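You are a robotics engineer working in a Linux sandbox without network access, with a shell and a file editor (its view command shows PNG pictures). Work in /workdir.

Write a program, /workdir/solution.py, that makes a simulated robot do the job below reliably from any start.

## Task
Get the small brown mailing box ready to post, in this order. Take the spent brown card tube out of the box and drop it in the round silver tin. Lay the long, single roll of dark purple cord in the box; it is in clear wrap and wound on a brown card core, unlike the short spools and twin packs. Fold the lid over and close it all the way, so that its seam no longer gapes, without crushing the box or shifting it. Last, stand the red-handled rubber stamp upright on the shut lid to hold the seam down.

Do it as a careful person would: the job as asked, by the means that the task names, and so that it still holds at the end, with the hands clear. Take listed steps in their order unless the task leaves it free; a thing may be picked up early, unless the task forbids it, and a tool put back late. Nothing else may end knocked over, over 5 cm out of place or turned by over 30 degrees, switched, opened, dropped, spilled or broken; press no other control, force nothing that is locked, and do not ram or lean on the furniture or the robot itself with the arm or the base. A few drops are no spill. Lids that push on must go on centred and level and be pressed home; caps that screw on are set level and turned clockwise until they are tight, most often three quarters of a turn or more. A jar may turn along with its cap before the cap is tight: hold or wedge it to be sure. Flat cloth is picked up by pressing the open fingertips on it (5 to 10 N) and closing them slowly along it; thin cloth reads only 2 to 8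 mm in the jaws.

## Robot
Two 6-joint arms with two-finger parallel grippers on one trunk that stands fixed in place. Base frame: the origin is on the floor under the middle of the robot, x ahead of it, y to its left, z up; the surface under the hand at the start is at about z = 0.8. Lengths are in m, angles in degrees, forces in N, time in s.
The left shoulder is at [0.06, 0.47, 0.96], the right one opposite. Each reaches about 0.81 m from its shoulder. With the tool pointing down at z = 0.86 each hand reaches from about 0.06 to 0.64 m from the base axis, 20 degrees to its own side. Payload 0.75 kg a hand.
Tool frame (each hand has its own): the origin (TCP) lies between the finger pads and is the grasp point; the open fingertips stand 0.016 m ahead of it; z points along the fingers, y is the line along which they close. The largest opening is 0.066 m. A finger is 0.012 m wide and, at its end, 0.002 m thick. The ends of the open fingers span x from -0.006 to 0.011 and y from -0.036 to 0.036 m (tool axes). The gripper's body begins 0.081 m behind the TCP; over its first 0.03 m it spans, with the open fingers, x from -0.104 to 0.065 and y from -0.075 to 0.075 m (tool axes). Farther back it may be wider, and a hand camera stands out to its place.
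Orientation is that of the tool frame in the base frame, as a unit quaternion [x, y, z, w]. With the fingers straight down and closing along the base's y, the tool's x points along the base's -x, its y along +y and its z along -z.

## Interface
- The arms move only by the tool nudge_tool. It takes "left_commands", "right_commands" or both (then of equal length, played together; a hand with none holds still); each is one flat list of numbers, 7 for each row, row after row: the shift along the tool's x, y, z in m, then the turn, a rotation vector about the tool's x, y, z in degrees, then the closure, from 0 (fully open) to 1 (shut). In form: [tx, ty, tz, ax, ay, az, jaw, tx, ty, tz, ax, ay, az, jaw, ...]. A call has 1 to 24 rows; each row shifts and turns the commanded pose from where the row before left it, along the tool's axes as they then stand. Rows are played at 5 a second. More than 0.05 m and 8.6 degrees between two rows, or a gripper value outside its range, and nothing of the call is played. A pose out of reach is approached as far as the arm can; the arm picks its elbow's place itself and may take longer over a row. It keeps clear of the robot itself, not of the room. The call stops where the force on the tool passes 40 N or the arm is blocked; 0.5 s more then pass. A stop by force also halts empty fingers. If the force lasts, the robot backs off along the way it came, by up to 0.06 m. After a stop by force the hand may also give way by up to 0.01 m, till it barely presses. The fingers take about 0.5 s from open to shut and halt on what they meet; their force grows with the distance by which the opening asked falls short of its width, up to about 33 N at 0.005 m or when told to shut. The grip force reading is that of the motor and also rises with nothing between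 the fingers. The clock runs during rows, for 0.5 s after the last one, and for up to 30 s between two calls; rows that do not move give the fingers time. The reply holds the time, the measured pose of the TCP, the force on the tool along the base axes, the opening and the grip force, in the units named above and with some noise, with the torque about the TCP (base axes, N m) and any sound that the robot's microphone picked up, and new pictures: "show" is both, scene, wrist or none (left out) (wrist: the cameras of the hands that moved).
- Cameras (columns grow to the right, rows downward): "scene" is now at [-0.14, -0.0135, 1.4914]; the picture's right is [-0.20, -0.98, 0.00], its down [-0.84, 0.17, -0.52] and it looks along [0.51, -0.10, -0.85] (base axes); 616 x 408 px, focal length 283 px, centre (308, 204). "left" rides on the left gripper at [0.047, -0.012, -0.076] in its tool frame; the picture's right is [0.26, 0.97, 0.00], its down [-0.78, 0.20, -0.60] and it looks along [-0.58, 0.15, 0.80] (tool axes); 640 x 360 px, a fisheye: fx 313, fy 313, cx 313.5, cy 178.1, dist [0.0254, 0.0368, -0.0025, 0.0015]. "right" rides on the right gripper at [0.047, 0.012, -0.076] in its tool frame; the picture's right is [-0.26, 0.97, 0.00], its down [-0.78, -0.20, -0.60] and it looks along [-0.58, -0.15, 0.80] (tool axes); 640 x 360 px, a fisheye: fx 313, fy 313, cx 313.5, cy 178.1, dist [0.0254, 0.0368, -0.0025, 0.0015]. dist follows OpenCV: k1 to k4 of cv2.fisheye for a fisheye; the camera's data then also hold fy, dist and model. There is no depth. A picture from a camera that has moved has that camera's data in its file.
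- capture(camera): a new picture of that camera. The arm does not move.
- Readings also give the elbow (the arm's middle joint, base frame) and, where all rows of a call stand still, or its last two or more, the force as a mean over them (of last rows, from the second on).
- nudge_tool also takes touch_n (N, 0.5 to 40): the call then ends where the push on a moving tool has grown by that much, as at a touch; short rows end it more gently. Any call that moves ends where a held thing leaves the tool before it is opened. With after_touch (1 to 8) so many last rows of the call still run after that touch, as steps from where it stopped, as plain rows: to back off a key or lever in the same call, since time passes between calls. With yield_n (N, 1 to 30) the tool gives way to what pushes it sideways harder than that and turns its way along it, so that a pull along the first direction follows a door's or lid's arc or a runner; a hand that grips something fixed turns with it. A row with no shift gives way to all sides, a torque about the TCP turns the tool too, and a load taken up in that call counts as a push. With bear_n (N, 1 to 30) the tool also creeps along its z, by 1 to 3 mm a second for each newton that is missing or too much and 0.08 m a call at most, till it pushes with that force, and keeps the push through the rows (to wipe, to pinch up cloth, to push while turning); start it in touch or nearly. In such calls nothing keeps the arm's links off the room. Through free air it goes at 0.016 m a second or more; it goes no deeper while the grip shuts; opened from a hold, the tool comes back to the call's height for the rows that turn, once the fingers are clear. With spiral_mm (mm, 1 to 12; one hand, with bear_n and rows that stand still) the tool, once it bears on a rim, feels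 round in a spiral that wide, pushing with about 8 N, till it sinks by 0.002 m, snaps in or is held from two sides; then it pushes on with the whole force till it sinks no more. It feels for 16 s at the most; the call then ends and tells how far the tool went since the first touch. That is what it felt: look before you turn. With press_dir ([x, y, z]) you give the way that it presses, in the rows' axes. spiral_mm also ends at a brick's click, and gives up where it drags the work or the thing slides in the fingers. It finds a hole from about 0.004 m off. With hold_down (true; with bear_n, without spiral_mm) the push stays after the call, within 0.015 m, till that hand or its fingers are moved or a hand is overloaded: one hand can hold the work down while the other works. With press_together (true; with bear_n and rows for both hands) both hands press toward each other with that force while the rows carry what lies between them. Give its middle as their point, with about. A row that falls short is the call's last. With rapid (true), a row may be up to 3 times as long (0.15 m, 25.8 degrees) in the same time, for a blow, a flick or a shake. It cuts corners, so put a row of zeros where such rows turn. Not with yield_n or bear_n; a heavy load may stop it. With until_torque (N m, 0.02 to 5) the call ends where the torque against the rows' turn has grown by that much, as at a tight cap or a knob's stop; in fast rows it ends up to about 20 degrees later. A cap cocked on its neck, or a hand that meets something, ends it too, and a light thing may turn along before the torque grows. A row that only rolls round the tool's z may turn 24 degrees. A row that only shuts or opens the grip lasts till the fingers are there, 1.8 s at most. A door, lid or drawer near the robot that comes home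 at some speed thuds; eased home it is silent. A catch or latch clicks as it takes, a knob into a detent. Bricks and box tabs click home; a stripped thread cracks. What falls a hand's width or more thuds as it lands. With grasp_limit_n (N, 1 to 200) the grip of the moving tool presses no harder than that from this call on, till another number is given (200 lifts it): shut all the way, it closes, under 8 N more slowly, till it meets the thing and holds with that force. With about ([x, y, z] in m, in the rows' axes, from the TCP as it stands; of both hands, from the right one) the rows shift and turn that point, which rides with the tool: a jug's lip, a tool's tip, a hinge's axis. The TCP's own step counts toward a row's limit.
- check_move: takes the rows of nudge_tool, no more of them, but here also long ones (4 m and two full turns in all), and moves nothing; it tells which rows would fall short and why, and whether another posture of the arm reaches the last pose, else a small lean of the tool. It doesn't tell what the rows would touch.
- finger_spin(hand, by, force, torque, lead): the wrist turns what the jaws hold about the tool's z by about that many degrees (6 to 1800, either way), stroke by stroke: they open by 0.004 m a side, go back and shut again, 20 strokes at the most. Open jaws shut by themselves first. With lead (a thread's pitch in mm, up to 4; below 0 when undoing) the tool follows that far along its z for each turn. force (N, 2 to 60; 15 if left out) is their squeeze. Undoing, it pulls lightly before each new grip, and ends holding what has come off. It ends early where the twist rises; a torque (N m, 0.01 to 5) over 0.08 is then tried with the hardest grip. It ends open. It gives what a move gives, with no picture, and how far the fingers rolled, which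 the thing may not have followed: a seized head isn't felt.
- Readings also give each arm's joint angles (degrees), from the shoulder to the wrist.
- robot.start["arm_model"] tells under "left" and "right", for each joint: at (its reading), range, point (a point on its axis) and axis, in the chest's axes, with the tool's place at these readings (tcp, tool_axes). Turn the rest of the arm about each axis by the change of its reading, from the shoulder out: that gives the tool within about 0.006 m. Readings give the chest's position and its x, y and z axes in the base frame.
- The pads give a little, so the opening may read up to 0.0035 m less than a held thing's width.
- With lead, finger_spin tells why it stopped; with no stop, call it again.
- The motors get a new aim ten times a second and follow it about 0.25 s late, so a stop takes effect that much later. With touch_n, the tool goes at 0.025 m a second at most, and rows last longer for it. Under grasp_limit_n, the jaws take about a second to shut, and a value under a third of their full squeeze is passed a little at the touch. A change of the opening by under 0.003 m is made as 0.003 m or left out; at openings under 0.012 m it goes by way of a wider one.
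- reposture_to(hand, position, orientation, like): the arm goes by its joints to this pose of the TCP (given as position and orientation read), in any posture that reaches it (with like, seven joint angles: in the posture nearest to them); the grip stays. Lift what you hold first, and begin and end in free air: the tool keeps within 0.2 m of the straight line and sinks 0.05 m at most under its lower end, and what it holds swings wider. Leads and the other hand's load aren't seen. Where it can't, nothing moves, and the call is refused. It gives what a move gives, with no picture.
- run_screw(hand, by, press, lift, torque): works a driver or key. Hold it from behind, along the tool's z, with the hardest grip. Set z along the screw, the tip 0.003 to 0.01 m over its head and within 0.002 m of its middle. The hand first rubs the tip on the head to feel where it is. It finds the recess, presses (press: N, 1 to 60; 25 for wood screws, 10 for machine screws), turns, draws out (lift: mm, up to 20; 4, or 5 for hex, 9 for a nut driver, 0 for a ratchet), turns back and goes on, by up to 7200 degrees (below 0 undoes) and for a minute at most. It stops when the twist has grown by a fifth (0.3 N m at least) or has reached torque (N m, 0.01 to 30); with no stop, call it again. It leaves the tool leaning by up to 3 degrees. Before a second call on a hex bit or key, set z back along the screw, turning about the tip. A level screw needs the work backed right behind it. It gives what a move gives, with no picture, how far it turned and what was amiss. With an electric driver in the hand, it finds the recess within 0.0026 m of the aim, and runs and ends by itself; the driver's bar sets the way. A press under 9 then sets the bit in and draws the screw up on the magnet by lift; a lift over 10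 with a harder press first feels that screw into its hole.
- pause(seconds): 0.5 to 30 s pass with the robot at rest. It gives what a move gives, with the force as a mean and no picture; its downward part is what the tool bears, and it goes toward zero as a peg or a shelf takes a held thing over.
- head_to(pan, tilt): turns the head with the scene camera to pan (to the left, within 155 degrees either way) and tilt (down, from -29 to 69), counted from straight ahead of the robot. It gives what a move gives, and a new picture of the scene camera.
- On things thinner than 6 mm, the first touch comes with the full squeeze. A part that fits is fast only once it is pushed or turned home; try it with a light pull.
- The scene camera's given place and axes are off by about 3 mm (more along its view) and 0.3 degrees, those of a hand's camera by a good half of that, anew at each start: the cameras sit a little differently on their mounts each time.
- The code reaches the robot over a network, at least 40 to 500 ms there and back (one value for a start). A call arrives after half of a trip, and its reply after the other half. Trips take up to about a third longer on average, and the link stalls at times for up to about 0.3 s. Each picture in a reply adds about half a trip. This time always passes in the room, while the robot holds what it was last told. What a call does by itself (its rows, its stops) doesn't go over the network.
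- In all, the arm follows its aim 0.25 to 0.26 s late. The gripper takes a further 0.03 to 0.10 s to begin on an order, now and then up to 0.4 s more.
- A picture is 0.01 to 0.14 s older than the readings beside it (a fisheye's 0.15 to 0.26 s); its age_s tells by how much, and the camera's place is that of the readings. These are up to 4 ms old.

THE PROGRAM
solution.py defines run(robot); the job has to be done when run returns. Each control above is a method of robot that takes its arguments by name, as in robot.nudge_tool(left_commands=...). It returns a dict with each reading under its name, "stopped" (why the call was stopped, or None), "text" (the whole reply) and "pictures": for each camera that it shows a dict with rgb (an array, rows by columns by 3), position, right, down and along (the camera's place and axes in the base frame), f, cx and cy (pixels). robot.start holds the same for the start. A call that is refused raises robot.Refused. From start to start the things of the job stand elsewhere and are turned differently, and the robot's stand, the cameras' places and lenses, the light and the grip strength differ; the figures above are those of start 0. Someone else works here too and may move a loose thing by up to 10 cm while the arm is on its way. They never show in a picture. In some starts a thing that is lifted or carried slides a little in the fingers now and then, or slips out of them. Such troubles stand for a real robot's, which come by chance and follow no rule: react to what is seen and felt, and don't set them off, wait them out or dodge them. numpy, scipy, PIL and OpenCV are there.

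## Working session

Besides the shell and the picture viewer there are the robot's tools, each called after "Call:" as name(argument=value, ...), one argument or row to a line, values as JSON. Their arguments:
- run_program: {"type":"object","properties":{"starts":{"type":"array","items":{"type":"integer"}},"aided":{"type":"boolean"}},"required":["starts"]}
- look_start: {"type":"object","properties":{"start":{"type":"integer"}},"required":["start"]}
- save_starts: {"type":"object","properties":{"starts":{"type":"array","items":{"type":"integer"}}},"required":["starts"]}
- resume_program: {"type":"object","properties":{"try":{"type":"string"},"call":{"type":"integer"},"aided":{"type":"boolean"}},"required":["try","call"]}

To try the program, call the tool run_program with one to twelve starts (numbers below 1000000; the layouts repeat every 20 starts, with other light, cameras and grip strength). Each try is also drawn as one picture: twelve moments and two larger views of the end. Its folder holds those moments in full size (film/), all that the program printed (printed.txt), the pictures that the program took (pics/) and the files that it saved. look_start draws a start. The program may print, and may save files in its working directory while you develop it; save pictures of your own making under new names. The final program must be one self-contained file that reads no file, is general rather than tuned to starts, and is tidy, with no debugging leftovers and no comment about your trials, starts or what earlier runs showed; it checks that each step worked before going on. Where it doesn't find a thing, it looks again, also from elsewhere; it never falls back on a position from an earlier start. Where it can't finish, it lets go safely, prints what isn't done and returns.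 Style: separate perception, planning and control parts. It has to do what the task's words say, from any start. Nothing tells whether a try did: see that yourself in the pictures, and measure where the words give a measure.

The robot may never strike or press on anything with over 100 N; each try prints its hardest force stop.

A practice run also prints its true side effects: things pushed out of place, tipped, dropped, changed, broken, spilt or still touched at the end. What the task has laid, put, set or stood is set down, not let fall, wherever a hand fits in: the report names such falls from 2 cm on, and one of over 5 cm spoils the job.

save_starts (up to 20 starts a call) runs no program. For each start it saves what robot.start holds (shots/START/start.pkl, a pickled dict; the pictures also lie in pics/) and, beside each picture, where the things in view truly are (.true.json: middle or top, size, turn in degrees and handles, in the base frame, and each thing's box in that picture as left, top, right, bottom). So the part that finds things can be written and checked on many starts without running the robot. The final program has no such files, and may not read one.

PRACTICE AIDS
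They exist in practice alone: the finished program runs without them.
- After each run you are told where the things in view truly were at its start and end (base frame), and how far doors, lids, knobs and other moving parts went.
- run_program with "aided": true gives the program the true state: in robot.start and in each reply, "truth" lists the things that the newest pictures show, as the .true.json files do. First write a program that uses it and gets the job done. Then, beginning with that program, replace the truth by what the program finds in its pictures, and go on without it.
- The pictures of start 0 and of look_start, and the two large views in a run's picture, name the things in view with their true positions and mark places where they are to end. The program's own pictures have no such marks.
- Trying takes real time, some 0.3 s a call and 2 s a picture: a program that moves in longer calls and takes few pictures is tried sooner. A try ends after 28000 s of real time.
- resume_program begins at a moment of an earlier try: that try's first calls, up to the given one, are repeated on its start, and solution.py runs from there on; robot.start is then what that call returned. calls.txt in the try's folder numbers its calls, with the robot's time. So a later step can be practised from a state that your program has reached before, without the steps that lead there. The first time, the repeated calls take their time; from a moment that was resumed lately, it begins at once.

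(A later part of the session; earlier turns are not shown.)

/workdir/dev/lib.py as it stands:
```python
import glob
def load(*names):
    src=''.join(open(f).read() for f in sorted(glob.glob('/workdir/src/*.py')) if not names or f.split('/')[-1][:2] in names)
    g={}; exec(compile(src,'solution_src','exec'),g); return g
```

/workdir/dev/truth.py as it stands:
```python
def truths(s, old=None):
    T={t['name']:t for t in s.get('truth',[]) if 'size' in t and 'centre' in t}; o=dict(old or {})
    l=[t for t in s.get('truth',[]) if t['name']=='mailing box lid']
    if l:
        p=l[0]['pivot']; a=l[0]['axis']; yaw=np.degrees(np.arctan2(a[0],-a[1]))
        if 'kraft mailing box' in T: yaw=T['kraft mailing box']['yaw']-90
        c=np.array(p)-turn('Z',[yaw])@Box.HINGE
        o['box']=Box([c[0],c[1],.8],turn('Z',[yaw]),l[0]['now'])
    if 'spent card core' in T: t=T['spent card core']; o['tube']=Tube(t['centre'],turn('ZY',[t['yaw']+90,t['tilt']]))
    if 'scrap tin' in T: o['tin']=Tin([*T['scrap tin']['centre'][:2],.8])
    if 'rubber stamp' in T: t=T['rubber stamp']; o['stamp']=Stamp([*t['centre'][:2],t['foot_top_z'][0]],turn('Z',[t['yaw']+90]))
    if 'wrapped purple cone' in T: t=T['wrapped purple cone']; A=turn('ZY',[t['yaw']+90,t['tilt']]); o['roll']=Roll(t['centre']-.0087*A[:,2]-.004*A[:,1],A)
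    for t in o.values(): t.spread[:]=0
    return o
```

Call:
run_program(
  starts=[300,301,302,303,304,305,306,307,308,309,310,311],
  aided=false,
)

```text
start 300: the program ran to its end; ended at 252 s after 92 calls; force stops 0; side effects: none; picture: runs/066_start300/film.png
truly, at the start (base frame, m): spent card core middle [0.39, 0.0, 0.825], turned -90.0 degrees; scrap tin top [0.449, -0.274, 0.804], turned -103.0 degrees; wrapped purple cone middle [0.444, 0.176, 0.815], turned -90.0 degrees; mailing box top [0.39, 0.0, 0.804], turned 90.0 degrees; mailing box lid middle [0.318, 0.0, 0.901], turned to 110.0 degrees (shut 0.0, open 115.0); rubber stamp middle [0.276, -0.201, 0.839], turned -111.0 degrees; mailing box top top [0.314, 0.0, 0.905], turned 90.0 degrees; scrap tin middle [0.449, -0.274, 0.825], turned -103.0 degrees; kraft mailing box middle [0.39, 0.0, 0.821], turned 90.0 degrees; bench scale tare button middle [0.544, -0.255, 0.819], slid to -0.0 (shut 0.0, open 0.002); navy twin pack middle [0.562, -0.06, 0.814], turned -93.0 degrees; prussian blue cord spool middle [0.603, 0.118, 0.922], turned -90.0 degrees; whale-fall blue cord spool middle [0.603, 0.089, 0.922], turned -90.0 degrees; iceland blue cord spool middle [0.603, 0.148, 0.922], turned -90.0 degrees; jade blue cord spool middle [0.603, 0.059, 0.922], turned -90.0 degrees; slate twin pack middle [0.57, -0.014, 0.814], turned -110.0 degrees
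truly, at the end (base frame, m): spent card core middle [0.44, -0.272, 0.825], turned -176.0 degrees; scrap tin top [0.447, -0.271, 0.804], turned -102.0 degrees; mailing box top [0.392, -0.001, 0.804], turned 90.0 degrees; mailing box lid middle [0.401, -0.001, 0.842], turned to -0.0 degrees (shut 0.0, open 115.0); rubber stamp middle [0.407, 0.0, 0.883], turned -95.0 degrees; mailing box top top [0.407, -0.001, 0.844], turned 90.0 degrees; sponge middle [0.32, -0.6, 0.816]; scrap tin middle [0.447, -0.271, 0.825], turned -102.0 degrees; spray bottle trigger middle [0.388, -0.807, 1.025], turned to -0.0 degrees (shut 0.0, open 20.0); empty bobbin middle [0.535, 0.545, 0.822], turned 110.0 degrees; empty bobbin middle [0.525, 0.59, 0.822], turned 70.0 degrees; wrapped ivory spool middle [0.554, 0.443, 0.814], turned 46.0 degrees; wrapped coral spool middle [0.538, 0.336, 0.814], turned 72.0 degrees; wrapped lilac spool middle [0.527, 0.291, 0.814], turned 174.0 degrees; red cord sample sachet middle [0.55, -0.565, 0.801], turned -86.0 degrees; blue cord cone middle [0.605, 0.5, 0.862], turned -90.0 degrees
truly, parts that move: mailing box lid turns from 0 (shut) to 115 (open) degrees: 110 at the start, -0 to 114.7 on the way, -0 at the end; bench scale tare button slides from 0 (shut) to 2 (open) mm: -0 at the start, -0 to -0 on the way, -0 at the end; spray bottle trigger turns from 0 (shut) to 20 (open) degrees: -0 at the start, -0 to -0 on the way, -0 at the end
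The box is ready to post.

start 301: the program ran to its end; ended at 263 s after 103 calls; force stops 0; side effects: none; picture: runs/066_start301/film.png
truly, at the start (base frame, m): spent card core middle [0.39, 0.0, 0.825], turned -90.0 degrees; scrap tin top [0.327, -0.153, 0.804], turned 58.0 degrees; wrapped purple cone middle [0.444, 0.176, 0.815], turned -90.0 degrees; mailing box top [0.39, 0.0, 0.804], turned 90.0 degrees; mailing box lid middle [0.318, 0.0, 0.901], turned to 110.0 degrees (shut 0.0, open 115.0); rubber stamp middle [0.267, -0.297, 0.839], turned 113.0 degrees; mailing box top top [0.314, 0.0, 0.905], turned 90.0 degrees; scrap tin middle [0.327, -0.153, 0.825], turned 58.0 degrees; kraft mailing box middle [0.39, 0.0, 0.821], turned 90.0 degrees; bench scale tare button middle [0.544, -0.255, 0.819], slid to -0.0 (shut 0.0, open 0.002); jade blue cord spool middle [0.603, 0.059, 0.922], turned -90.0 degrees; whale-fall blue cord spool middle [0.603, 0.089, 0.922], turned -90.0 degrees; prussian blue cord spool middle [0.603, 0.118, 0.922], turned -90.0 degrees; iceland blue cord spool middle [0.603, 0.148, 0.922], turned -90.0 degrees; navy twin pack middle [0.562, -0.06, 0.814], turned -93.0 degrees; kraft sample tray middle [0.62, 0.08, 0.944], turned -90.0 degrees
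truly, at the end (base frame, m): spent card core middle [0.323, -0.16, 0.825], turned -150.0 degrees; scrap tin top [0.327, -0.153, 0.804], turned 58.0 degrees; mailing box top [0.392, -0.001, 0.804], turned 90.0 degrees; mailing box lid middle [0.401, -0.001, 0.842], turned to -0.0 degrees (shut 0.0, open 115.0); rubber stamp middle [0.406, 0.004, 0.883], turned 127.0 degrees; mailing box top top [0.407, -0.001, 0.844], turned 90.0 degrees; sponge middle [0.32, -0.6, 0.816]; scrap tin middle [0.327, -0.153, 0.825], turned 58.0 degrees; spray bottle trigger middle [0.388, -0.807, 1.025], turned to -0.0 degrees (shut 0.0, open 20.0); empty bobbin middle [0.525, 0.59, 0.822], turned 70.0 degrees; wrapped ivory spool middle [0.554, 0.444, 0.814], turned 46.0 degrees; wrapped coral spool middle [0.538, 0.336, 0.814], turned 72.0 degrees; wrapped lilac spool middle [0.527, 0.292, 0.814], turned 174.0 degrees; red cord sample sachet middle [0.55, -0.565, 0.801], turned -86.0 degrees; blue cord cone middle [0.605, 0.5, 0.862], turned -90.0 degrees; blossom twin pack middle [0.585, 0.389, 0.814], turned -52.0 degrees
truly, parts that move: mailing box lid turns from 0 (shut) to 115 (open) degrees: 110 at the start, -0 to 110.1 on the way, -0 at the end; bench scale tare button slides from 0 (shut) to 2 (open) mm: -0 at the start, -0 to -0 on the way, -0 at the end; spray bottle trigger turns from 0 (shut) to 20 (open) degrees: -0 at the start, -0 to -0 on the way, -0 at the end
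The box is ready to post.

start 302: the program ran to its end; ended at 246 s after 92 calls; force stops 0; side effects: none; picture: runs/066_start302/film.png
truly, at the start (base frame, m): scrap tin top [0.303, -0.207, 0.804], turned -32.0 degrees; wrapped purple cone middle [0.444, 0.176, 0.815], turned -90.0 degrees; mailing box lid middle [0.318, 0.0, 0.901], turned to 110.0 degrees (shut 0.0, open 115.0); rubber stamp middle [0.41, -0.277, 0.839], turned -136.0 degrees; mailing box top top [0.314, 0.0, 0.905], turned 90.0 degrees; kraft mailing box middle [0.39, 0.0, 0.821], turned 90.0 degrees; scrap tin middle [0.303, -0.207, 0.825], turned -32.0 degrees; whale-fall blue cord spool middle [0.603, 0.089, 0.922], turned -90.0 degrees; prussian blue cord spool middle [0.603, 0.118, 0.922], turned -90.0 degrees; jade blue cord spool middle [0.603, 0.059, 0.922], turned -90.0 degrees; iceland blue cord spool middle [0.603, 0.148, 0.922], turned -90.0 degrees; kraft sample tray middle [0.62, 0.08, 0.944], turned -90.0 degrees; moonlight blue cord spool middle [0.632, 0.088, 0.956], turned -90.0 degrees; wave blue cord spool middle [0.632, 0.118, 0.956], turned -90.0 degrees; wrapped dusky rose spool middle [0.549, 0.158, 0.815], turned -17.0 degrees; sea blue cord spool middle [0.632, 0.147, 0.956], turned -90.0 degrees
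truly, at the end (base frame, m): spent card core middle [0.298, -0.211, 0.825], turned -165.0 degrees; scrap tin top [0.303, -0.207, 0.804], turned -32.0 degrees; wrapped purple cone middle [0.386, 0.0, 0.818], turned -176.0 degrees; mailing box top [0.393, 0.001, 0.804], turned 91.0 degrees; mailing box lid middle [0.402, 0.001, 0.842], turned to -0.0 degrees (shut 0.0, open 115.0); rubber stamp middle [0.409, -0.001, 0.883], turned -106.0 degrees; mailing box top top [0.408, 0.001, 0.844], turned 91.0 degrees; sponge middle [0.32, -0.6, 0.816]; scrap tin middle [0.303, -0.207, 0.825], turned -32.0 degrees; empty bobbin middle [0.535, 0.545, 0.822], turned 110.0 degrees; empty bobbin middle [0.525, 0.59, 0.822], turned 70.0 degrees; wrapped ivory spool middle [0.554, 0.444, 0.814], turned 46.0 degrees; wrapped coral spool middle [0.538, 0.336, 0.814], turned 72.0 degrees; wrapped lilac spool middle [0.527, 0.292, 0.814], turned 174.0 degrees; red cord sample sachet middle [0.55, -0.565, 0.801], turned -86.0 degrees; blue cord cone middle [0.605, 0.5, 0.862], turned -90.0 degrees
truly, parts that move: mailing box lid turns from 0 (shut) to 115 (open) degrees: 110 at the start, -0 to 115 on the way, -0 at the end; bench scale tare button slides from 0 (shut) to 2 (open) mm: -0 at the start, -0 to -0 on the way, -0 at the end; spray bottle trigger turns from 0 (shut) to 20 (open) degrees: -0 at the start, -0 to -0 on the way, -0 at the end
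The box is ready to post.

start 303: the program ran to its end; ended at 258 s after 97 calls; force stops 0; side effects: none; picture: runs/066_start303/film.png
truly, at the start (base frame, m): spent card core middle [0.39, 0.0, 0.825], turned -90.0 degrees; scrap tin top [0.453, -0.295, 0.804], turned -90.0 degrees; wrapped purple cone middle [0.444, 0.176, 0.815], turned -90.0 degrees; mailing box top [0.39, 0.0, 0.804], turned 90.0 degrees; mailing box lid middle [0.318, 0.0, 0.901], turned to 110.0 degrees (shut 0.0, open 115.0); rubber stamp middle [0.333, -0.304, 0.839], turned 86.0 degrees; mailing box top top [0.314, 0.0, 0.905], turned 90.0 degrees; kraft mailing box middle [0.39, 0.0, 0.821], turned 90.0 degrees; whale-fall blue cord spool middle [0.603, 0.089, 0.922], turned -90.0 degrees; prussian blue cord spool middle [0.603, 0.118, 0.922], turned -90.0 degrees; scrap tin middle [0.453, -0.295, 0.825], turned -90.0 degrees; jade blue cord spool middle [0.603, 0.059, 0.922], turned -90.0 degrees; iceland blue cord spool middle [0.603, 0.148, 0.922], turned -90.0 degrees; kraft sample tray middle [0.62, 0.08, 0.944], turned -90.0 degrees; moonlight blue cord spool middle [0.632, 0.088, 0.956], turned -90.0 degrees; wave blue cord spool middle [0.632, 0.118, 0.956], turned -90.0 degrees
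truly, at the end (base frame, m): spent card core middle [0.448, -0.295, 0.825], turned 160.0 degrees; scrap tin top [0.453, -0.295, 0.804], turned -91.0 degrees; wrapped purple cone middle [0.394, 0.001, 0.818], turned -179.0 degrees; mailing box top [0.392, 0.001, 0.804], turned 90.0 degrees; mailing box lid middle [0.401, 0.001, 0.842], turned to -0.0 degrees (shut 0.0, open 115.0); rubber stamp middle [0.41, 0.002, 0.883], turned 117.0 degrees; mailing box top top [0.407, 0.001, 0.844], turned 90.0 degrees; sponge middle [0.32, -0.6, 0.816]; scrap tin middle [0.453, -0.295, 0.825], turned -91.0 degrees; empty bobbin middle [0.535, 0.545, 0.822], turned 110.0 degrees; empty bobbin middle [0.525, 0.59, 0.822], turned 70.0 degrees; wrapped ivory spool middle [0.554, 0.444, 0.814], turned 46.0 degrees; wrapped coral spool middle [0.538, 0.336, 0.814], turned 72.0 degrees; wrapped lilac spool middle [0.527, 0.292, 0.814], turned 174.0 degrees; red cord sample sachet middle [0.55, -0.565, 0.801], turned -86.0 degrees; blue cord cone middle [0.605, 0.5, 0.862], turned -90.0 degrees
truly, parts that move: mailing box lid turns from 0 (shut) to 115 (open) degrees: 110 at the start, -0 to 110.3 on the way, -0 at the end; bench scale tare button slides from 0 (shut) to 2 (open) mm: -0 at the start, -0 to -0 on the way, -0 at the end; spray bottle trigger turns from 0 (shut) to 20 (open) degrees: -0 at the start, -0 to -0 on the way, -0 at the end; printer power switch turns from -12 (shut) to 12 (open) degrees: -12 at the start, -12 to -12 on the way, -12 at the end
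The box is ready to post.

start 304: the program ran to its end; ended at 270 s after 94 calls; force stops 0; side effects: none; picture: runs/066_start304/film.png
truly, at the start (base frame, m): spent card core middle [0.39, 0.0, 0.825], turned -90.0 degrees; scrap tin top [0.445, -0.243, 0.804], turned 166.0 degrees; wrapped purple cone middle [0.444, 0.176, 0.815], turned -90.0 degrees; mailing box top [0.39, 0.0, 0.804], turned 90.0 degrees; mailing box lid middle [0.318, 0.0, 0.901], turned to 110.0 degrees (shut 0.0, open 115.0); rubber stamp middle [0.368, -0.342, 0.839], turned -89.0 degrees; mailing box top top [0.314, 0.0, 0.905], turned 90.0 degrees; kraft mailing box middle [0.39, 0.0, 0.821], turned 90.0 degrees; scrap tin middle [0.445, -0.243, 0.825], turned 166.0 degrees; whale-fall blue cord spool middle [0.603, 0.089, 0.922], turned -90.0 degrees; jade blue cord spool middle [0.603, 0.059, 0.922], turned -90.0 degrees; prussian blue cord spool middle [0.603, 0.118, 0.922], turned -90.0 degrees; iceland blue cord spool middle [0.603, 0.148, 0.922], turned -90.0 degrees; kraft sample tray middle [0.62, 0.08, 0.944], turned -90.0 degrees; moonlight blue cord spool middle [0.632, 0.088, 0.956], turned -90.0 degrees; wave blue cord spool middle [0.632, 0.118, 0.956], turned -90.0 degrees
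truly, at the end (base frame, m): spent card core middle [0.439, -0.245, 0.825], turned 179.0 degrees; scrap tin top [0.445, -0.243, 0.804], turned 167.0 degrees; wrapped purple cone middle [0.385, -0.004, 0.818], turned -179.0 degrees; mailing box top [0.391, 0.002, 0.804], turned 90.0 degrees; mailing box lid middle [0.4, 0.002, 0.842], turned to -0.0 degrees (shut 0.0, open 115.0); rubber stamp middle [0.41, 0.004, 0.883], turned -58.0 degrees; mailing box top top [0.406, 0.002, 0.844], turned 90.0 degrees; sponge middle [0.32, -0.6, 0.816]; scrap tin middle [0.445, -0.243, 0.825], turned 167.0 degrees; wrapped ivory spool middle [0.554, 0.444, 0.814], turned 46.0 degrees; wrapped coral spool middle [0.538, 0.336, 0.814], turned 72.0 degrees; wrapped lilac spool middle [0.527, 0.292, 0.814], turned 174.0 degrees; red cord sample sachet middle [0.55, -0.565, 0.801], turned -86.0 degrees; blue cord cone middle [0.605, 0.5, 0.862], turned -90.0 degrees; blossom twin pack middle [0.585, 0.389, 0.814], turned -52.0 degrees; green cord sample sachet middle [0.54, -0.645, 0.801], turned -96.0 degrees
truly, parts that move: mailing box lid turns from 0 (shut) to 115 (open) degrees: 110 at the start, -0 to 110.1 on the way, -0 at the end; bench scale tare button slides from 0 (shut) to 2 (open) mm: -0 at the start, -0 to -0 on the way, -0 at the end; spray bottle trigger turns from 0 (shut) to 20 (open) degrees: -0 at the start, -0 to -0 on the way, -0 at the end
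The box is ready to post.

start 305: the program ran to its end; ended at 233 s after 94 calls; force stops 0; side effects: none; picture: runs/066_start305/film.png
truly, at the start (base frame, m): spent card core middle [0.39, 0.1, 0.825], turned -90.0 degrees; scrap tin top [0.412, -0.088, 0.804], turned -139.0 degrees; wrapped purple cone middle [0.444, 0.276, 0.815], turned -90.0 degrees; mailing box top [0.39, 0.1, 0.804], turned 90.0 degrees; mailing box lid middle [0.318, 0.1, 0.901], turned to 110.0 degrees (shut 0.0, open 115.0); rubber stamp middle [0.3, -0.183, 0.839], turned 72.0 degrees; mailing box top top [0.314, 0.1, 0.905], turned 90.0 degrees; iceland blue cord spool middle [0.603, 0.248, 0.922], turned -90.0 degrees; prussian blue cord spool middle [0.603, 0.218, 0.922], turned -90.0 degrees; sea blue cord spool middle [0.632, 0.247, 0.956], turned -90.0 degrees; whale-fall blue cord spool middle [0.603, 0.189, 0.922], turned -90.0 degrees; wave blue cord spool middle [0.632, 0.218, 0.956], turned -90.0 degrees; moonlight blue cord spool middle [0.632, 0.188, 0.956], turned -90.0 degrees; jade blue cord spool middle [0.603, 0.159, 0.922], turned -90.0 degrees; kraft sample tray middle [0.62, 0.18, 0.944], turned -90.0 degrees; wrapped dusky rose spool middle [0.55, 0.258, 0.815], turned -17.0 degrees
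truly, at the end (base frame, m): spent card core middle [0.415, -0.095, 0.825], turned -41.0 degrees; scrap tin top [0.412, -0.088, 0.804], turned -139.0 degrees; mailing box top [0.394, 0.096, 0.804], turned 90.0 degrees; mailing box lid middle [0.404, 0.096, 0.842], turned to -0.0 degrees (shut 0.0, open 115.0); rubber stamp middle [0.412, 0.097, 0.883], turned 71.0 degrees; mailing box top top [0.409, 0.096, 0.844], turned 90.0 degrees; sponge middle [0.32, -0.5, 0.816]; spray bottle trigger middle [0.388, -0.707, 1.025], turned to -0.0 degrees (shut 0.0, open 20.0); spray bottle middle [0.42, -0.725, 0.935], turned -30.0 degrees; wrapped lilac spool middle [0.527, 0.391, 0.814], turned 174.0 degrees; wrapped coral spool middle [0.538, 0.436, 0.814], turned 72.0 degrees; red cord sample sachet middle [0.55, -0.465, 0.801], turned -86.0 degrees; green cord sample sachet middle [0.54, -0.545, 0.801], turned -96.0 degrees; wrapped ivory spool middle [0.554, 0.543, 0.814], turned 46.0 degrees; blossom twin pack middle [0.585, 0.489, 0.814], turned -52.0 degrees; yellow cord sample sachet middle [0.55, -0.625, 0.801], turned -81.0 degrees
truly, parts that move: mailing box lid turns from 0 (shut) to 115 (open) degrees: 110 at the start, -0 to 110.4 on the way, -0 at the end; bench scale tare button slides from 0 (shut) to 2 (open) mm: -0 at the start, -0 to -0 on the way, -0 at the end; spray bottle trigger turns from 0 (shut) to 20 (open) degrees: -0 at the start, -0 to -0 on the way, -0 at the end
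The box is ready to post.

start 306: the program ran to its end; ended at 273 s after 100 calls; force stops 0; side effects: none; picture: runs/066_start306/film.png
truly, at the start (base frame, m): spent card core middle [0.39, 0.0, 0.825], turned -90.0 degrees; scrap tin top [0.44, -0.137, 0.804], turned 20.0 degrees; wrapped purple cone middle [0.444, 0.176, 0.815], turned -90.0 degrees; mailing box top [0.39, 0.0, 0.804], turned 90.0 degrees; mailing box lid middle [0.318, 0.0, 0.901], turned to 110.0 degrees (shut 0.0, open 115.0); rubber stamp middle [0.296, -0.259, 0.839], turned -105.0 degrees; mailing box top top [0.314, 0.0, 0.905], turned 90.0 degrees; scrap tin middle [0.44, -0.137, 0.825], turned 20.0 degrees; kraft mailing box middle [0.39, 0.0, 0.821], turned 90.0 degrees; bench scale tare button middle [0.544, -0.255, 0.819], slid to -0.0 (shut 0.0, open 0.002); whale-fall blue cord spool middle [0.603, 0.089, 0.922], turned -90.0 degrees; jade blue cord spool middle [0.603, 0.059, 0.922], turned -90.0 degrees; prussian blue cord spool middle [0.603, 0.118, 0.922], turned -90.0 degrees; iceland blue cord spool middle [0.603, 0.148, 0.922], turned -90.0 degrees; navy twin pack middle [0.562, -0.06, 0.814], turned -93.0 degrees; moonlight blue cord spool middle [0.632, 0.088, 0.956], turned -90.0 degrees
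truly, at the end (base frame, m): spent card core middle [0.448, -0.133, 0.815], turned 134.0 degrees; scrap tin top [0.44, -0.137, 0.804], turned 20.0 degrees; wrapped purple cone middle [0.386, -0.006, 0.818], turned -176.0 degrees; mailing box top [0.392, 0.0, 0.804], turned 90.0 degrees; mailing box lid middle [0.401, 0.0, 0.842], turned to -0.0 degrees (shut 0.0, open 115.0); rubber stamp middle [0.413, 0.005, 0.883], turned -90.0 degrees; mailing box top top [0.407, 0.001, 0.844], turned 90.0 degrees; sponge middle [0.32, -0.6, 0.816]; empty bobbin middle [0.535, 0.545, 0.822], turned 110.0 degrees; empty bobbin middle [0.525, 0.59, 0.822], turned 70.0 degrees; wrapped ivory spool middle [0.554, 0.444, 0.814], turned 46.0 degrees; wrapped coral spool middle [0.538, 0.336, 0.814], turned 72.0 degrees; red cord sample sachet middle [0.55, -0.565, 0.801], turned -86.0 degrees; wrapped lilac spool middle [0.527, 0.292, 0.814], turned 174.0 degrees; blue cord cone middle [0.605, 0.5, 0.862], turned -90.0 degrees; green cord sample sachet middle [0.54, -0.645, 0.801], turned -96.0 degrees
truly, parts that move: mailing box lid turns from 0 (shut) to 115 (open) degrees: 110 at the start, -0 to 114.9 on the way, -0 at the end; bench scale tare button slides from 0 (shut) to 2 (open) mm: -0 at the start, -0 to -0 on the way, -0 at the end; spray bottle trigger turns from 0 (shut) to 20 (open) degrees: -0 at the start, -0 to -0 on the way, -0 at the end
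The box is ready to post.

start 307: the program ran to its end; ended at 269 s after 101 calls; force stops 0; side effects: none; picture: runs/066_start307/film.png
truly, at the start (base frame, m): spent card core middle [0.39, 0.0, 0.825], turned -90.0 degrees; scrap tin top [0.407, -0.234, 0.804], turned 25.0 degrees; wrapped purple cone middle [0.444, 0.176, 0.815], turned -90.0 degrees; mailing box top [0.39, 0.0, 0.804], turned 90.0 degrees; mailing box lid middle [0.318, 0.0, 0.901], turned to 110.0 degrees (shut 0.0, open 115.0); rubber stamp middle [0.313, -0.305, 0.839], turned 134.0 degrees; mailing box top top [0.314, 0.0, 0.905], turned 90.0 degrees; scrap tin middle [0.407, -0.234, 0.825], turned 25.0 degrees; kraft mailing box middle [0.39, 0.0, 0.821], turned 90.0 degrees; bench scale tare button middle [0.544, -0.255, 0.819], slid to -0.0 (shut 0.0, open 0.002); prussian blue cord spool middle [0.603, 0.118, 0.922], turned -90.0 degrees; iceland blue cord spool middle [0.603, 0.148, 0.922], turned -90.0 degrees; whale-fall blue cord spool middle [0.603, 0.089, 0.922], turned -90.0 degrees; jade blue cord spool middle [0.603, 0.059, 0.922], turned -90.0 degrees; navy twin pack middle [0.562, -0.06, 0.814], turned -93.0 degrees; wrapped dusky rose spool middle [0.549, 0.158, 0.815], turned -17.0 degrees
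truly, at the end (base frame, m): spent card core middle [0.403, -0.237, 0.825], turned -143.0 degrees; scrap tin top [0.407, -0.234, 0.804], turned 25.0 degrees; mailing box lid middle [0.4, -0.001, 0.842], turned to -0.0 degrees (shut 0.0, open 115.0); rubber stamp middle [0.41, 0.001, 0.883], turned 162.0 degrees; mailing box top top [0.406, -0.001, 0.844], turned 90.0 degrees; sponge middle [0.32, -0.6, 0.816]; scrap tin middle [0.407, -0.234, 0.825], turned 25.0 degrees; empty bobbin middle [0.535, 0.545, 0.822], turned 110.0 degrees; spray bottle trigger middle [0.388, -0.807, 1.025], turned to -0.0 degrees (shut 0.0, open 20.0); empty bobbin middle [0.525, 0.59, 0.822], turned 70.0 degrees; wrapped ivory spool middle [0.554, 0.443, 0.814], turned 46.0 degrees; wrapped coral spool middle [0.538, 0.336, 0.814], turned 72.0 degrees; wrapped lilac spool middle [0.527, 0.291, 0.814], turned 174.0 degrees; red cord sample sachet middle [0.55, -0.565, 0.801], turned -86.0 degrees; blue cord cone middle [0.605, 0.5, 0.862], turned -90.0 degrees; blossom twin pack middle [0.585, 0.389, 0.814], turned -52.0 degrees
truly, parts that move: mailing box lid turns from 0 (shut) to 115 (open) degrees: 110 at the start, -0 to 110.1 on the way, -0 at the end; bench scale tare button slides from 0 (shut) to 2 (open) mm: -0 at the start, -0 to -0 on the way, -0 at the end; spray bottle trigger turns from 0 (shut) to 20 (open) degrees: -0 at the start, -0 to -0 on the way, -0 at the end
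The box is ready to post.

start 308: the program ran to its end; ended at 243 s after 94 calls; force stops 0; side effects: none; picture: runs/066_start308/film.png
truly, at the start (base frame, m): spent card core middle [0.39, 0.1, 0.825], turned -90.0 degrees; scrap tin top [0.444, -0.169, 0.804], turned 177.0 degrees; wrapped purple cone middle [0.444, 0.276, 0.815], turned -90.0 degrees; mailing box top [0.39, 0.1, 0.804], turned 90.0 degrees; mailing box lid middle [0.318, 0.1, 0.901], turned to 110.0 degrees (shut 0.0, open 115.0); rubber stamp middle [0.266, -0.222, 0.839], turned 49.0 degrees; mailing box top top [0.314, 0.1, 0.905], turned 90.0 degrees; scrap tin middle [0.444, -0.169, 0.825], turned 177.0 degrees; kraft mailing box middle [0.39, 0.1, 0.821], turned 90.0 degrees; bench scale tare button middle [0.544, -0.155, 0.819], slid to -0.0 (shut 0.0, open 0.002); prussian blue cord spool middle [0.603, 0.218, 0.922], turned -90.0 degrees; whale-fall blue cord spool middle [0.603, 0.189, 0.922], turned -90.0 degrees; iceland blue cord spool middle [0.603, 0.248, 0.922], turned -90.0 degrees; jade blue cord spool middle [0.603, 0.159, 0.922], turned -90.0 degrees; wave blue cord spool middle [0.632, 0.218, 0.956], turned -90.0 degrees; moonlight blue cord spool middle [0.632, 0.188, 0.956], turned -90.0 degrees
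truly, at the end (base frame, m): spent card core middle [0.45, -0.162, 0.827], turned -157.0 degrees; scrap tin top [0.444, -0.169, 0.804], turned 177.0 degrees; mailing box top [0.391, 0.099, 0.804], turned 90.0 degrees; mailing box lid middle [0.4, 0.099, 0.842], turned to -0.0 degrees (shut 0.0, open 115.0); rubber stamp middle [0.412, 0.103, 0.883], turned 169.0 degrees; mailing box top top [0.406, 0.099, 0.844], turned 90.0 degrees; sponge middle [0.32, -0.5, 0.816]; spray bottle trigger middle [0.388, -0.707, 1.025], turned to -0.0 degrees (shut 0.0, open 20.0); spray bottle middle [0.42, -0.725, 0.935], turned -30.0 degrees; wrapped lilac spool middle [0.527, 0.391, 0.814], turned 174.0 degrees; wrapped coral spool middle [0.538, 0.436, 0.814], turned 72.0 degrees; red cord sample sachet middle [0.55, -0.465, 0.801], turned -86.0 degrees; green cord sample sachet middle [0.54, -0.545, 0.801], turned -96.0 degrees; wrapped ivory spool middle [0.554, 0.543, 0.814], turned 46.0 degrees; scrap tin middle [0.444, -0.169, 0.825], turned 177.0 degrees; blossom twin pack middle [0.585, 0.489, 0.814], turned -52.0 degrees
truly, parts that move: mailing box lid turns from 0 (shut) to 115 (open) degrees: 110 at the start, -0 to 110.1 on the way, -0 at the end; bench scale tare button slides from 0 (shut) to 2 (open) mm: -0 at the start, -0 to -0 on the way, -0 at the end; spray bottle trigger turns from 0 (shut) to 20 (open) degrees: -0 at the start, -0 to -0 on the way, -0 at the end; printer power switch turns from -12 (shut) to 12 (open) degrees: -12 at the start, -12 to -12 on the way, -12 at the end
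The box is ready to post.

start 309: the program ran to its end; ended at 320 s after 126 calls; force stops 0; side effects: none; picture: runs/066_start309/film.png
truly, at the start (base frame, m): spent card core middle [0.39, 0.1, 0.825], turned -90.0 degrees; scrap tin top [0.448, -0.101, 0.804], turned 16.0 degrees; wrapped purple cone middle [0.444, 0.276, 0.815], turned -90.0 degrees; mailing box top [0.39, 0.1, 0.804], turned 90.0 degrees; mailing box lid middle [0.318, 0.1, 0.901], turned to 110.0 degrees (shut 0.0, open 115.0); rubber stamp middle [0.288, -0.133, 0.839], turned 130.0 degrees; mailing box top top [0.314, 0.1, 0.905], turned 90.0 degrees; scrap tin middle [0.448, -0.101, 0.825], turned 16.0 degrees; kraft mailing box middle [0.39, 0.1, 0.821], turned 90.0 degrees; bench scale tare button middle [0.544, -0.155, 0.819], slid to -0.0 (shut 0.0, open 0.002); prussian blue cord spool middle [0.603, 0.218, 0.922], turned -90.0 degrees; whale-fall blue cord spool middle [0.603, 0.189, 0.922], turned -90.0 degrees; iceland blue cord spool middle [0.603, 0.248, 0.922], turned -90.0 degrees; jade blue cord spool middle [0.603, 0.159, 0.922], turned -90.0 degrees; navy twin pack middle [0.562, 0.04, 0.814], turned -93.0 degrees; wave blue cord spool middle [0.632, 0.218, 0.956], turned -90.0 degrees
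truly, at the end (base frame, m): spent card core middle [0.452, -0.094, 0.826], turned -141.0 degrees; scrap tin top [0.448, -0.101, 0.804], turned 16.0 degrees; mailing box top [0.392, 0.098, 0.804], turned 89.0 degrees; mailing box lid middle [0.401, 0.098, 0.842], turned to -0.0 degrees (shut 0.0, open 115.0); rubber stamp middle [0.41, 0.098, 0.883], turned 160.0 degrees; mailing box top top [0.407, 0.098, 0.844], turned 89.0 degrees; sponge middle [0.32, -0.5, 0.816]; spray bottle trigger middle [0.388, -0.707, 1.025], turned to -0.0 degrees (shut 0.0, open 20.0); spray bottle middle [0.42, -0.725, 0.935], turned -30.0 degrees; wrapped lilac spool middle [0.527, 0.391, 0.814], turned 174.0 degrees; wrapped coral spool middle [0.538, 0.436, 0.814], turned 72.0 degrees; red cord sample sachet middle [0.55, -0.465, 0.801], turned -86.0 degrees; green cord sample sachet middle [0.54, -0.545, 0.801], turned -96.0 degrees; wrapped ivory spool middle [0.554, 0.543, 0.814], turned 46.0 degrees; blossom twin pack middle [0.585, 0.489, 0.814], turned -52.0 degrees; yellow cord sample sachet middle [0.55, -0.625, 0.801], turned -81.0 degrees
truly, parts that move: mailing box lid turns from 0 (shut) to 115 (open) degrees: 110 at the start, -0 to 114.9 on the way, -0 at the end; bench scale tare button slides from 0 (shut) to 2 (open) mm: -0 at the start, -0 to -0 on the way, -0 at the end; spray bottle trigger turns from 0 (shut) to 20 (open) degrees: -0 at the start, -0 to -0 on the way, -0 at the end
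The box is ready to post.

start 310: the program ran to its end; ended at 273 s after 96 calls; force stops 0; side effects: none; picture: runs/066_start310/film.png
truly, at the start (base frame, m): spent card core middle [0.39, 0.1, 0.825], turned -90.0 degrees; scrap tin top [0.442, -0.182, 0.804], turned 84.0 degrees; wrapped purple cone middle [0.444, 0.276, 0.815], turned -90.0 degrees; mailing box top [0.39, 0.1, 0.804], turned 90.0 degrees; mailing box lid middle [0.318, 0.1, 0.901], turned to 110.0 degrees (shut 0.0, open 115.0); rubber stamp middle [0.381, -0.069, 0.839], turned 18.0 degrees; mailing box top top [0.314, 0.1, 0.905], turned 90.0 degrees; kraft mailing box middle [0.39, 0.1, 0.821], turned 90.0 degrees; scrap tin middle [0.442, -0.182, 0.825], turned 84.0 degrees; jade blue cord spool middle [0.603, 0.159, 0.922], turned -90.0 degrees; whale-fall blue cord spool middle [0.603, 0.189, 0.922], turned -90.0 degrees; prussian blue cord spool middle [0.603, 0.218, 0.922], turned -90.0 degrees; iceland blue cord spool middle [0.603, 0.248, 0.922], turned -90.0 degrees; kraft sample tray middle [0.62, 0.18, 0.944], turned -90.0 degrees; moonlight blue cord spool middle [0.632, 0.188, 0.956], turned -90.0 degrees; wave blue cord spool middle [0.632, 0.218, 0.956], turned -90.0 degrees
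truly, at the end (base frame, m): spent card core middle [0.433, -0.187, 0.825], turned -174.0 degrees; mailing box top [0.391, 0.1, 0.804], turned 90.0 degrees; mailing box lid middle [0.4, 0.1, 0.842], turned to -0.0 degrees (shut 0.0, open 115.0); rubber stamp middle [0.411, 0.096, 0.883], turned 33.0 degrees; mailing box top top [0.406, 0.1, 0.844], turned 90.0 degrees; sponge middle [0.32, -0.5, 0.816]; spray bottle trigger middle [0.388, -0.707, 1.025], turned to -0.0 degrees (shut 0.0, open 20.0); spray bottle middle [0.42, -0.725, 0.935], turned -30.0 degrees; wrapped lilac spool middle [0.527, 0.391, 0.814], turned 174.0 degrees; wrapped coral spool middle [0.538, 0.436, 0.814], turned 72.0 degrees; red cord sample sachet middle [0.55, -0.465, 0.801], turned -86.0 degrees; green cord sample sachet middle [0.54, -0.545, 0.801], turned -96.0 degrees; scrap tin middle [0.442, -0.182, 0.825], turned 84.0 degrees; wrapped ivory spool middle [0.554, 0.543, 0.814], turned 46.0 degrees; blossom twin pack middle [0.585, 0.489, 0.814], turned -52.0 degrees; yellow cord sample sachet middle [0.55, -0.625, 0.801], turned -81.0 degrees
truly, parts that move: mailing box lid turns from 0 (shut) to 115 (open) degrees: 110 at the start, -0 to 110.1 on the way, -0 at the end; bench scale tare button slides from 0 (shut) to 2 (open) mm: -0 at the start, -0 to -0 on the way, -0 at the end; spray bottle trigger turns from 0 (shut) to 20 (open) degrees: -0 at the start, -0 to -0 on the way, -0 at the end
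The box is ready to post.

start 311: the program ran to its end; ended at 504 s after 167 calls; force stops 0; side effects: none; picture: runs/066_start311/film.png
truly, at the start (base frame, m): spent card core middle [0.39, 0.0, 0.825], turned -90.0 degrees; scrap tin top [0.374, -0.141, 0.804], turned 151.0 degrees; wrapped purple cone middle [0.444, 0.176, 0.815], turned -90.0 degrees; mailing box top [0.39, 0.0, 0.804], turned 90.0 degrees; mailing box lid middle [0.318, 0.0, 0.901], turned to 110.0 degrees (shut 0.0, open 115.0); rubber stamp middle [0.259, -0.251, 0.839], turned -40.0 degrees; mailing box top top [0.314, 0.0, 0.905], turned 90.0 degrees; kraft mailing box middle [0.39, 0.0, 0.821], turned 90.0 degrees; scrap tin middle [0.374, -0.141, 0.825], turned 151.0 degrees; whale-fall blue cord spool middle [0.603, 0.089, 0.922], turned -90.0 degrees; prussian blue cord spool middle [0.603, 0.118, 0.922], turned -90.0 degrees; jade blue cord spool middle [0.603, 0.059, 0.922], turned -90.0 degrees; iceland blue cord spool middle [0.603, 0.148, 0.922], turned -90.0 degrees; kraft sample tray middle [0.62, 0.08, 0.944], turned -90.0 degrees; moonlight blue cord spool middle [0.632, 0.088, 0.956], turned -90.0 degrees; wave blue cord spool middle [0.632, 0.118, 0.956], turned -90.0 degrees
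truly, at the end (base frame, m): spent card core middle [0.368, -0.145, 0.825], turned -164.0 degrees; wrapped purple cone middle [0.397, 0.012, 0.818], turned 179.0 degrees; mailing box top [0.394, 0.001, 0.804], turned 89.0 degrees; mailing box lid middle [0.321, 0.002, 0.901], turned to 110.7 degrees (shut 0.0, open 115.0); rubber stamp middle [0.259, -0.251, 0.839], turned -40.0 degrees; mailing box top top [0.317, 0.002, 0.905], turned 89.0 degrees; sponge middle [0.32, -0.6, 0.816]; scrap tin middle [0.373, -0.141, 0.825], turned 152.0 degrees; bench scale tare button middle [0.544, -0.255, 0.819], slid to -0.0 (shut 0.0, open 0.002); red cord sample sachet middle [0.55, -0.565, 0.801], turned -86.0 degrees; wrapped lilac spool middle [0.501, 0.292, 0.815], turned 174.0 degrees; empty bobbin middle [0.535, 0.545, 0.822], turned 110.0 degrees; empty bobbin middle [0.525, 0.59, 0.822], turned 70.0 degrees; wrapped ivory spool middle [0.554, 0.444, 0.814], turned 46.0 degrees; wrapped coral spool middle [0.538, 0.336, 0.814], turned 72.0 degrees; spray bottle trigger middle [0.388, -0.807, 1.025], turned to -0.0 degrees (shut 0.0, open 20.0)
truly, parts that move: mailing box lid turns from 0 (shut) to 115 (open) degrees: 110 at the start, 110 to 110.7 on the way, 110.7 at the end; bench scale tare button slides from 0 (shut) to 2 (open) mm: -0 at the start, -0 to -0 on the way, -0 at the end; spray bottle trigger turns from 0 (shut) to 20 (open) degrees: -0 at the start, -0 to -0 on the way, -0 at the end; printer power switch turns from -12 (shut) to 12 (open) degrees: -12 at the start, -12 to -12 on the way, -12 at the end
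Stopped: the roll of cord is nowhere to be seen.
Not done: lay the roll of cord in the box; close the lid; stand the stamp on the lid.
```

```bash
cd /workdir; ls runs/066_start311/pics | grep png | tr '\n' ' '; echo; cut -c1-150 runs/066_start311/calls.txt | sed -n 30,170p
```

```text
000_left.png 000_right.png 000_scene.png 004_scene.png 007_right.png 008_scene.png 010_right.png 014_right.png 022_right.png 028_scene.png 029_scene.png 032_right.png 036_left.png 037_scene.png 040_left.png 043_left.png 065_scene.png 066_scene.png 069_left.png 072_left.png 085_scene.png 086_scene.png 089_left.png 092_left.png 105_left.png 106_scene.png 114_left.png 117_scene.png 118_scene.png 119_scene.png 121_left.png 124_left.png 126_left.png 130_right.png 134_left.png 136_left.png 140_right.png 143_left.png 146_left.png 149_left.png 156_scene.png 157_scene.png 160_left.png 162_scene.png 163_scene.png 164_scene.png 166_left.png 168_left.png 170_left.png 173_left.png 175_left.png 177_left.png 180_left.png 182_left.png 185_right.png 188_right.png 190_right.png 192_right.png 195_right.png 197_right.png 
30 92.6 s head_to
31 98.6 s nudge_tool
32 99.3 s nudge_tool
33 107.0 s nudge_tool
34 107.7 s nudge_tool
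35 109.1 s nudge_tool
36 109.8 s nudge_tool
37 111.0 s nudge_tool
38 113.8 s nudge_tool
39 115.4 s nudge_tool
40 116.8 s nudge_tool
41 119.0 s nudge_tool
42 120.6 s pause
43 122.0 s nudge_tool
44 123.3 s nudge_tool
45 124.7 s nudge_tool
46 126.0 s nudge_tool
47 127.6 s nudge_tool
48 134.7 s nudge_tool
49 137.5 s nudge_tool
50 139.3 s nudge_tool
51 140.9 s nudge_tool
52 141.9 s head_to
53 143.6 s head_to
54 145.6 s nudge_tool
55 146.7 s nudge_tool
56 147.5 s nudge_tool
57 156.4 s nudge_tool
58 157.2 s nudge_tool
59 158.8 s nudge_tool
60 159.9 s nudge_tool
61 162.6 s nudge_tool
62 163.8 s nudge_tool
63 165.3 s nudge_tool
64 166.8 s pause
65 169.7 s nudge_tool
66 172.6 s nudge_tool
67 174.6 s nudge_tool
68 176.2 s nudge_tool
69 177.2 s head_to
70 178.9 s head_to
71 180.9 s nudge_tool
72 182.1 s nudge_tool
73 182.8 s nudge_tool
74 191.9 s nudge_tool
75 192.7 s nudge_tool
76 194.2 s nudge_tool
77 195.0 s nudge_tool
78 195.8 s nudge_tool
79 196.9 s nudge_tool
80 199.7 s nudge_tool
81 201.3 s nudge_tool
82 202.7 s nudge_tool
83 204.3 s nudge_tool
84 205.7 s nudge_tool
85 207.1 s nudge_tool
86 208.0 s nudge_tool
87 208.8 s nudge_tool
88 210.4 s head_to
89 212.2 s nudge_tool
90 214.7 s nudge_tool
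91 216.3 s nudge_tool
92 218.9 s nudge_tool
93 220.4 s nudge_tool
94 221.5 s nudge_tool
95 222.3 s nudge_tool
96 235.5 s nudge_tool
97 236.5 s head_to
98 240.7 s head_to
99 245.0 s head_to
100 252.0 s nudge_tool
101 252.8 s nudge_tool
102 262.6 s nudge_tool
103 263.3 s nudge_tool
104 272.3 s nudge_tool
105 273.0 s nudge_tool
106 282.7 s nudge_tool
107 286.6 s nudge_tool
108 287.3 s nudge_tool
109 297.2 s nudge_tool
110 300.7 s nudge_tool
111 301.4 s nudge_tool
112 309.8 s nudge_tool
113 310.6 s nudge_tool
114 322.3 s nudge_tool
115 325.8 s nudge_tool
116 326.6 s nudge_tool
117 336.1 s nudge_tool
118 339.0 s nudge_tool
119 339.7 s nudge_tool
120 345.2 s nudge_tool
121 345.9 s nudge_tool
122 351.8 s nudge_tool
123 355.1 s nudge_tool
124 355.8 s nudge_tool
125 357.3 s nudge_tool
126 358.9 s nudge_tool
127 360.2 s nudge_tool
128 364.2 s nudge_tool
129 366.0 s nudge_tool
130 367.3 s head_to
131 368.8 s head_to
132 373.6 s nudge_tool
133 374.9 s nudge_tool
134 375.7 s nudge_tool
135 380.4 s nudge_tool
136 381.5 s head_to
137 385.1 s head_to
138 389.0 s head_to
139 394.3 s nudge_tool
140 395.1 s nudge_tool
141 400.1 s nudge_tool
142 400.9 s nudge_tool
143 406.0 s nudge_tool
144 406.8 s nudge_tool
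145 413.3 s nudge_tool
146 414.1 s nudge_tool
147 421.5 s nudge_tool
148 422.3 s nudge_tool
149 431.1 s nudge_tool
150 431.9 s nudge_tool
151 441.6 s nudge_tool
152 442.4 s nudge_tool
153 447.5 s nudge_tool
154 448.3 s nudge_tool
155 458.7 s nudge_tool
156 462.5 s nudge_tool
157 463.3 s nudge_tool
158 470.5 s nudge_tool
159 471.3 s nudge_tool
160 480.0 s nudge_tool
161 480.8 s nudge_tool
162 487.1 s nudge_tool
163 488.0 s nudge_tool
164 496.4 s nudge_tool
165 497.2 s nudge_tool
166 503.5 s nudge_tool
167 504.3 s nudge_tool
```

View /workdir/runs/066_start311/film.png

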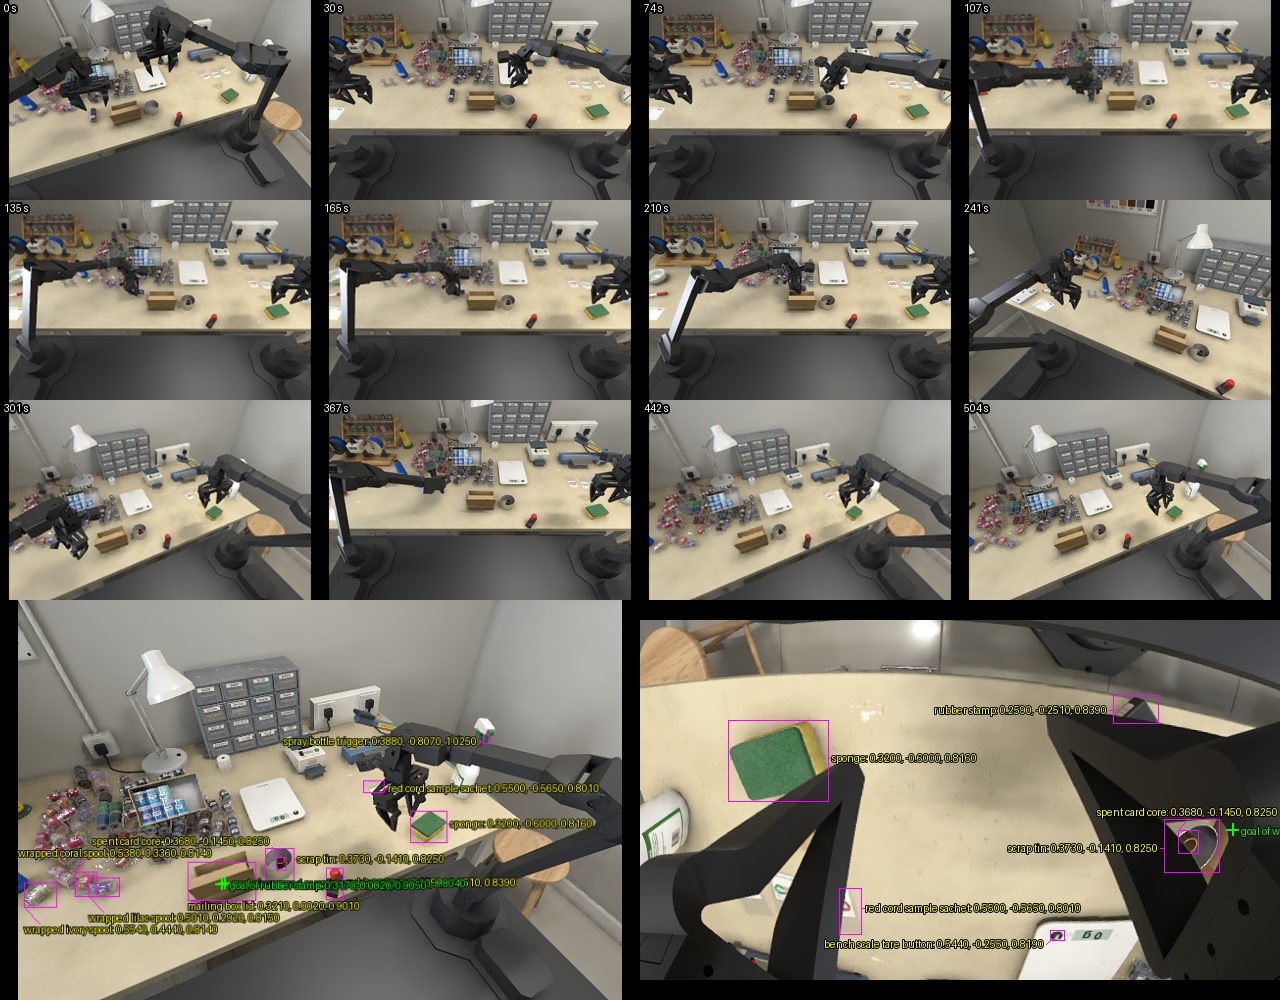

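```bash
cd /workdir/dev; cat mq.py; cat v.py | head -80; cat mk.sh; python3 mq.py 066_start311 040 043 069 072 089 092 105 114 121 146 149 160
```

```text
import sys,cv2,numpy as np,glob
d=sys.argv[1]; ims=[]
for n in sys.argv[2:]:
    p=glob.glob(f'/workdir/runs/{d}/pics/{int(n):03d}_*.png')[0]
    im=cv2.resize(cv2.imread(p)[:,120:520],(350,315),interpolation=cv2.INTER_AREA); cv2.putText(im,p[-14:],(3,14),0,0.5,(0,0,255),1); ims.append(im)
while len(ims)%4: ims.append(ims[0]*0)
cv2.imwrite('/workdir/dev/m.png',np.vstack([np.hstack(ims[i:i+4]) for i in range(0,len(ims),4)]))
import sys,pickle,time; sys.path.insert(0,'/workdir/dev')
from lib import load; globals().update(load()); exec(open('/workdir/dev/truth.py').read())
np.set_printoptions(suppress=True,linewidth=200)
def reading(s,h): return np.array(s[h+'_position']),Rotation.from_quat(s[h+'_orientation']).as_matrix()
def hview(log,s,h,offsets=np.zeros(6)):
    v=HandView(s['pictures'][h],Kinematics(log[0],h),reading(s,h),np.array(offsets,float),s[h+'_width']); v.rgb=s['pictures'][h]['rgb']; return v
def draw(v,things,z=1.5,pts=(),text=''):
    im=cv2.resize(v.rgb[...,::-1],None,fx=z,fy=z,interpolation=cv2.INTER_CUBIC)
    dot=lambda q,c,r=3: cv2.circle(im,tuple(np.round(((q.clip(-999,9999)+.5)*z-.5)*4).astype(int)),r,c,-1,cv2.LINE_AA,2)
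    for t in things:
        o=Outline(v,t,2 if v.fisheye is None else 4); sh=v.sees(o.pixels)
        for q,s_ in zip(o.pixels,sh): dot(q,(0,255,0) if s_ else (0,0,255))
    for p in pts: dot(v.project(np.array(p)),(0,255,255),10)
    cv2.putText(im,text,(4,16),0,.55,(0,255,255),2)
    return im
def sheet(ims,c,f='/workdir/dev/m.png'):
    ims=list(ims); h=max(i.shape[0] for i in ims); w=max(i.shape[1] for i in ims)
    ims=[cv2.copyMakeBorder(i,0,h-i.shape[0],0,w-i.shape[1],0) for i in ims]
    while len(ims)%c: ims.append(ims[0]*0)
    cv2.imwrite(f,np.vstack([np.hstack(ims[i:i+c]) for i in range(0,len(ims),c)]))
def getlog(r): return pickle.load(open(f'/workdir/runs/{r}/log.pkl','rb'))
def calib(v,things,reach=36):
    best=None
    for roll in range(-8,9,4):
        v.error=np.r_[0.,0,0,0,0,roll]; v.spread=np.array([1.5,1.5,2,2,2,2.])
        sc=slide_onto(v,things[0],reach,priors_of(v,things[:1]))
        if best is None or sc>best[0]: best=(sc,v.error.copy())
    v.error=best[1]; pr=priors_of(v,things); pr[:6]=0; v.spread=np.array([1.5,1.5,2,2,2,4.])
    refine(v,things[:1],pr[:13],(10,8,5)); return refine(v,things,pr)
def sview(s):
    v=View(s['pictures']['scene']); v.rgb=s['pictures']['scene']['rgb']; return v
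def alltruth(log,upto=None):
    T={}
    for s in log[::-1]: T=truths(s,T)
    if upto is not None:
        for s in log[:upto+1]: T=truths(s,T)
    return T
SCENES=[('006_start0',3),('006_start1',3),('006_start2',3),('006_start5',3),('011_start3',4),('011_start8',4),('011_start17',4)]
KIND=dict(box=Box,tin=Tin,roll=Roll,stamp=Stamp,tube=Tube)
def benchof(T): return Bench({KIND[k]:t for k,t in T.items()})
def cal(log,c,h):
    v=hview(log,log[c],h); v.spread=np.array([1.5,1.5,2,2,2,4.]); return align(v,benchof(alltruth(log,c)),Box,.03,(-8,-4,0,4,8)).error
def seen(log,i,k=0,z=1.5,extra=()):
    s=log[i]; nm,r,(kind,st,ax),e=s['seen'][k]; t=globals()[kind](); t.state,t.axes=st,ax
    h=[c for c in s['pictures']][0]
    v=sview(s) if h=='scene' else hview(log,s,h)
    if nm=='find_in_hand': rgb=v.rgb; v=v.from_tool(); v.rgb=rgb
    else: v.error=e
    return draw(v,[t,*extra],z,text='%d %s %.2f'%(i,nm,r))
def ang(x): return '<%d,%d,%d>'%tuple(np.round(Rotation.from_matrix(x@np.diag([-1.,1,-1])).as_euler('ZYX',degrees=True)*[1,-1,1]))
def rowsof(log,i,h):
    p=reading(log[i-1],h); out=[]
    for r in np.reshape(log[i]['call'][1][h+'_commands'],(-1,7)): p=(p[0]+p[1]@r[:3],p[1]@rotation(r[3:6])); out.append(p)
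    return out
#!/bin/bash
# mk.sh [extras] -> traced solution.py ; mk.sh final -> clean
cd /workdir
if [ "$1" = final ]; then cat src/*.py > solution.py; else cat src/*.py dev/trace.py "$@" dev/rec.py > solution.py; fi
python3 -m py_compile solution.py && wc -l solution.py
```

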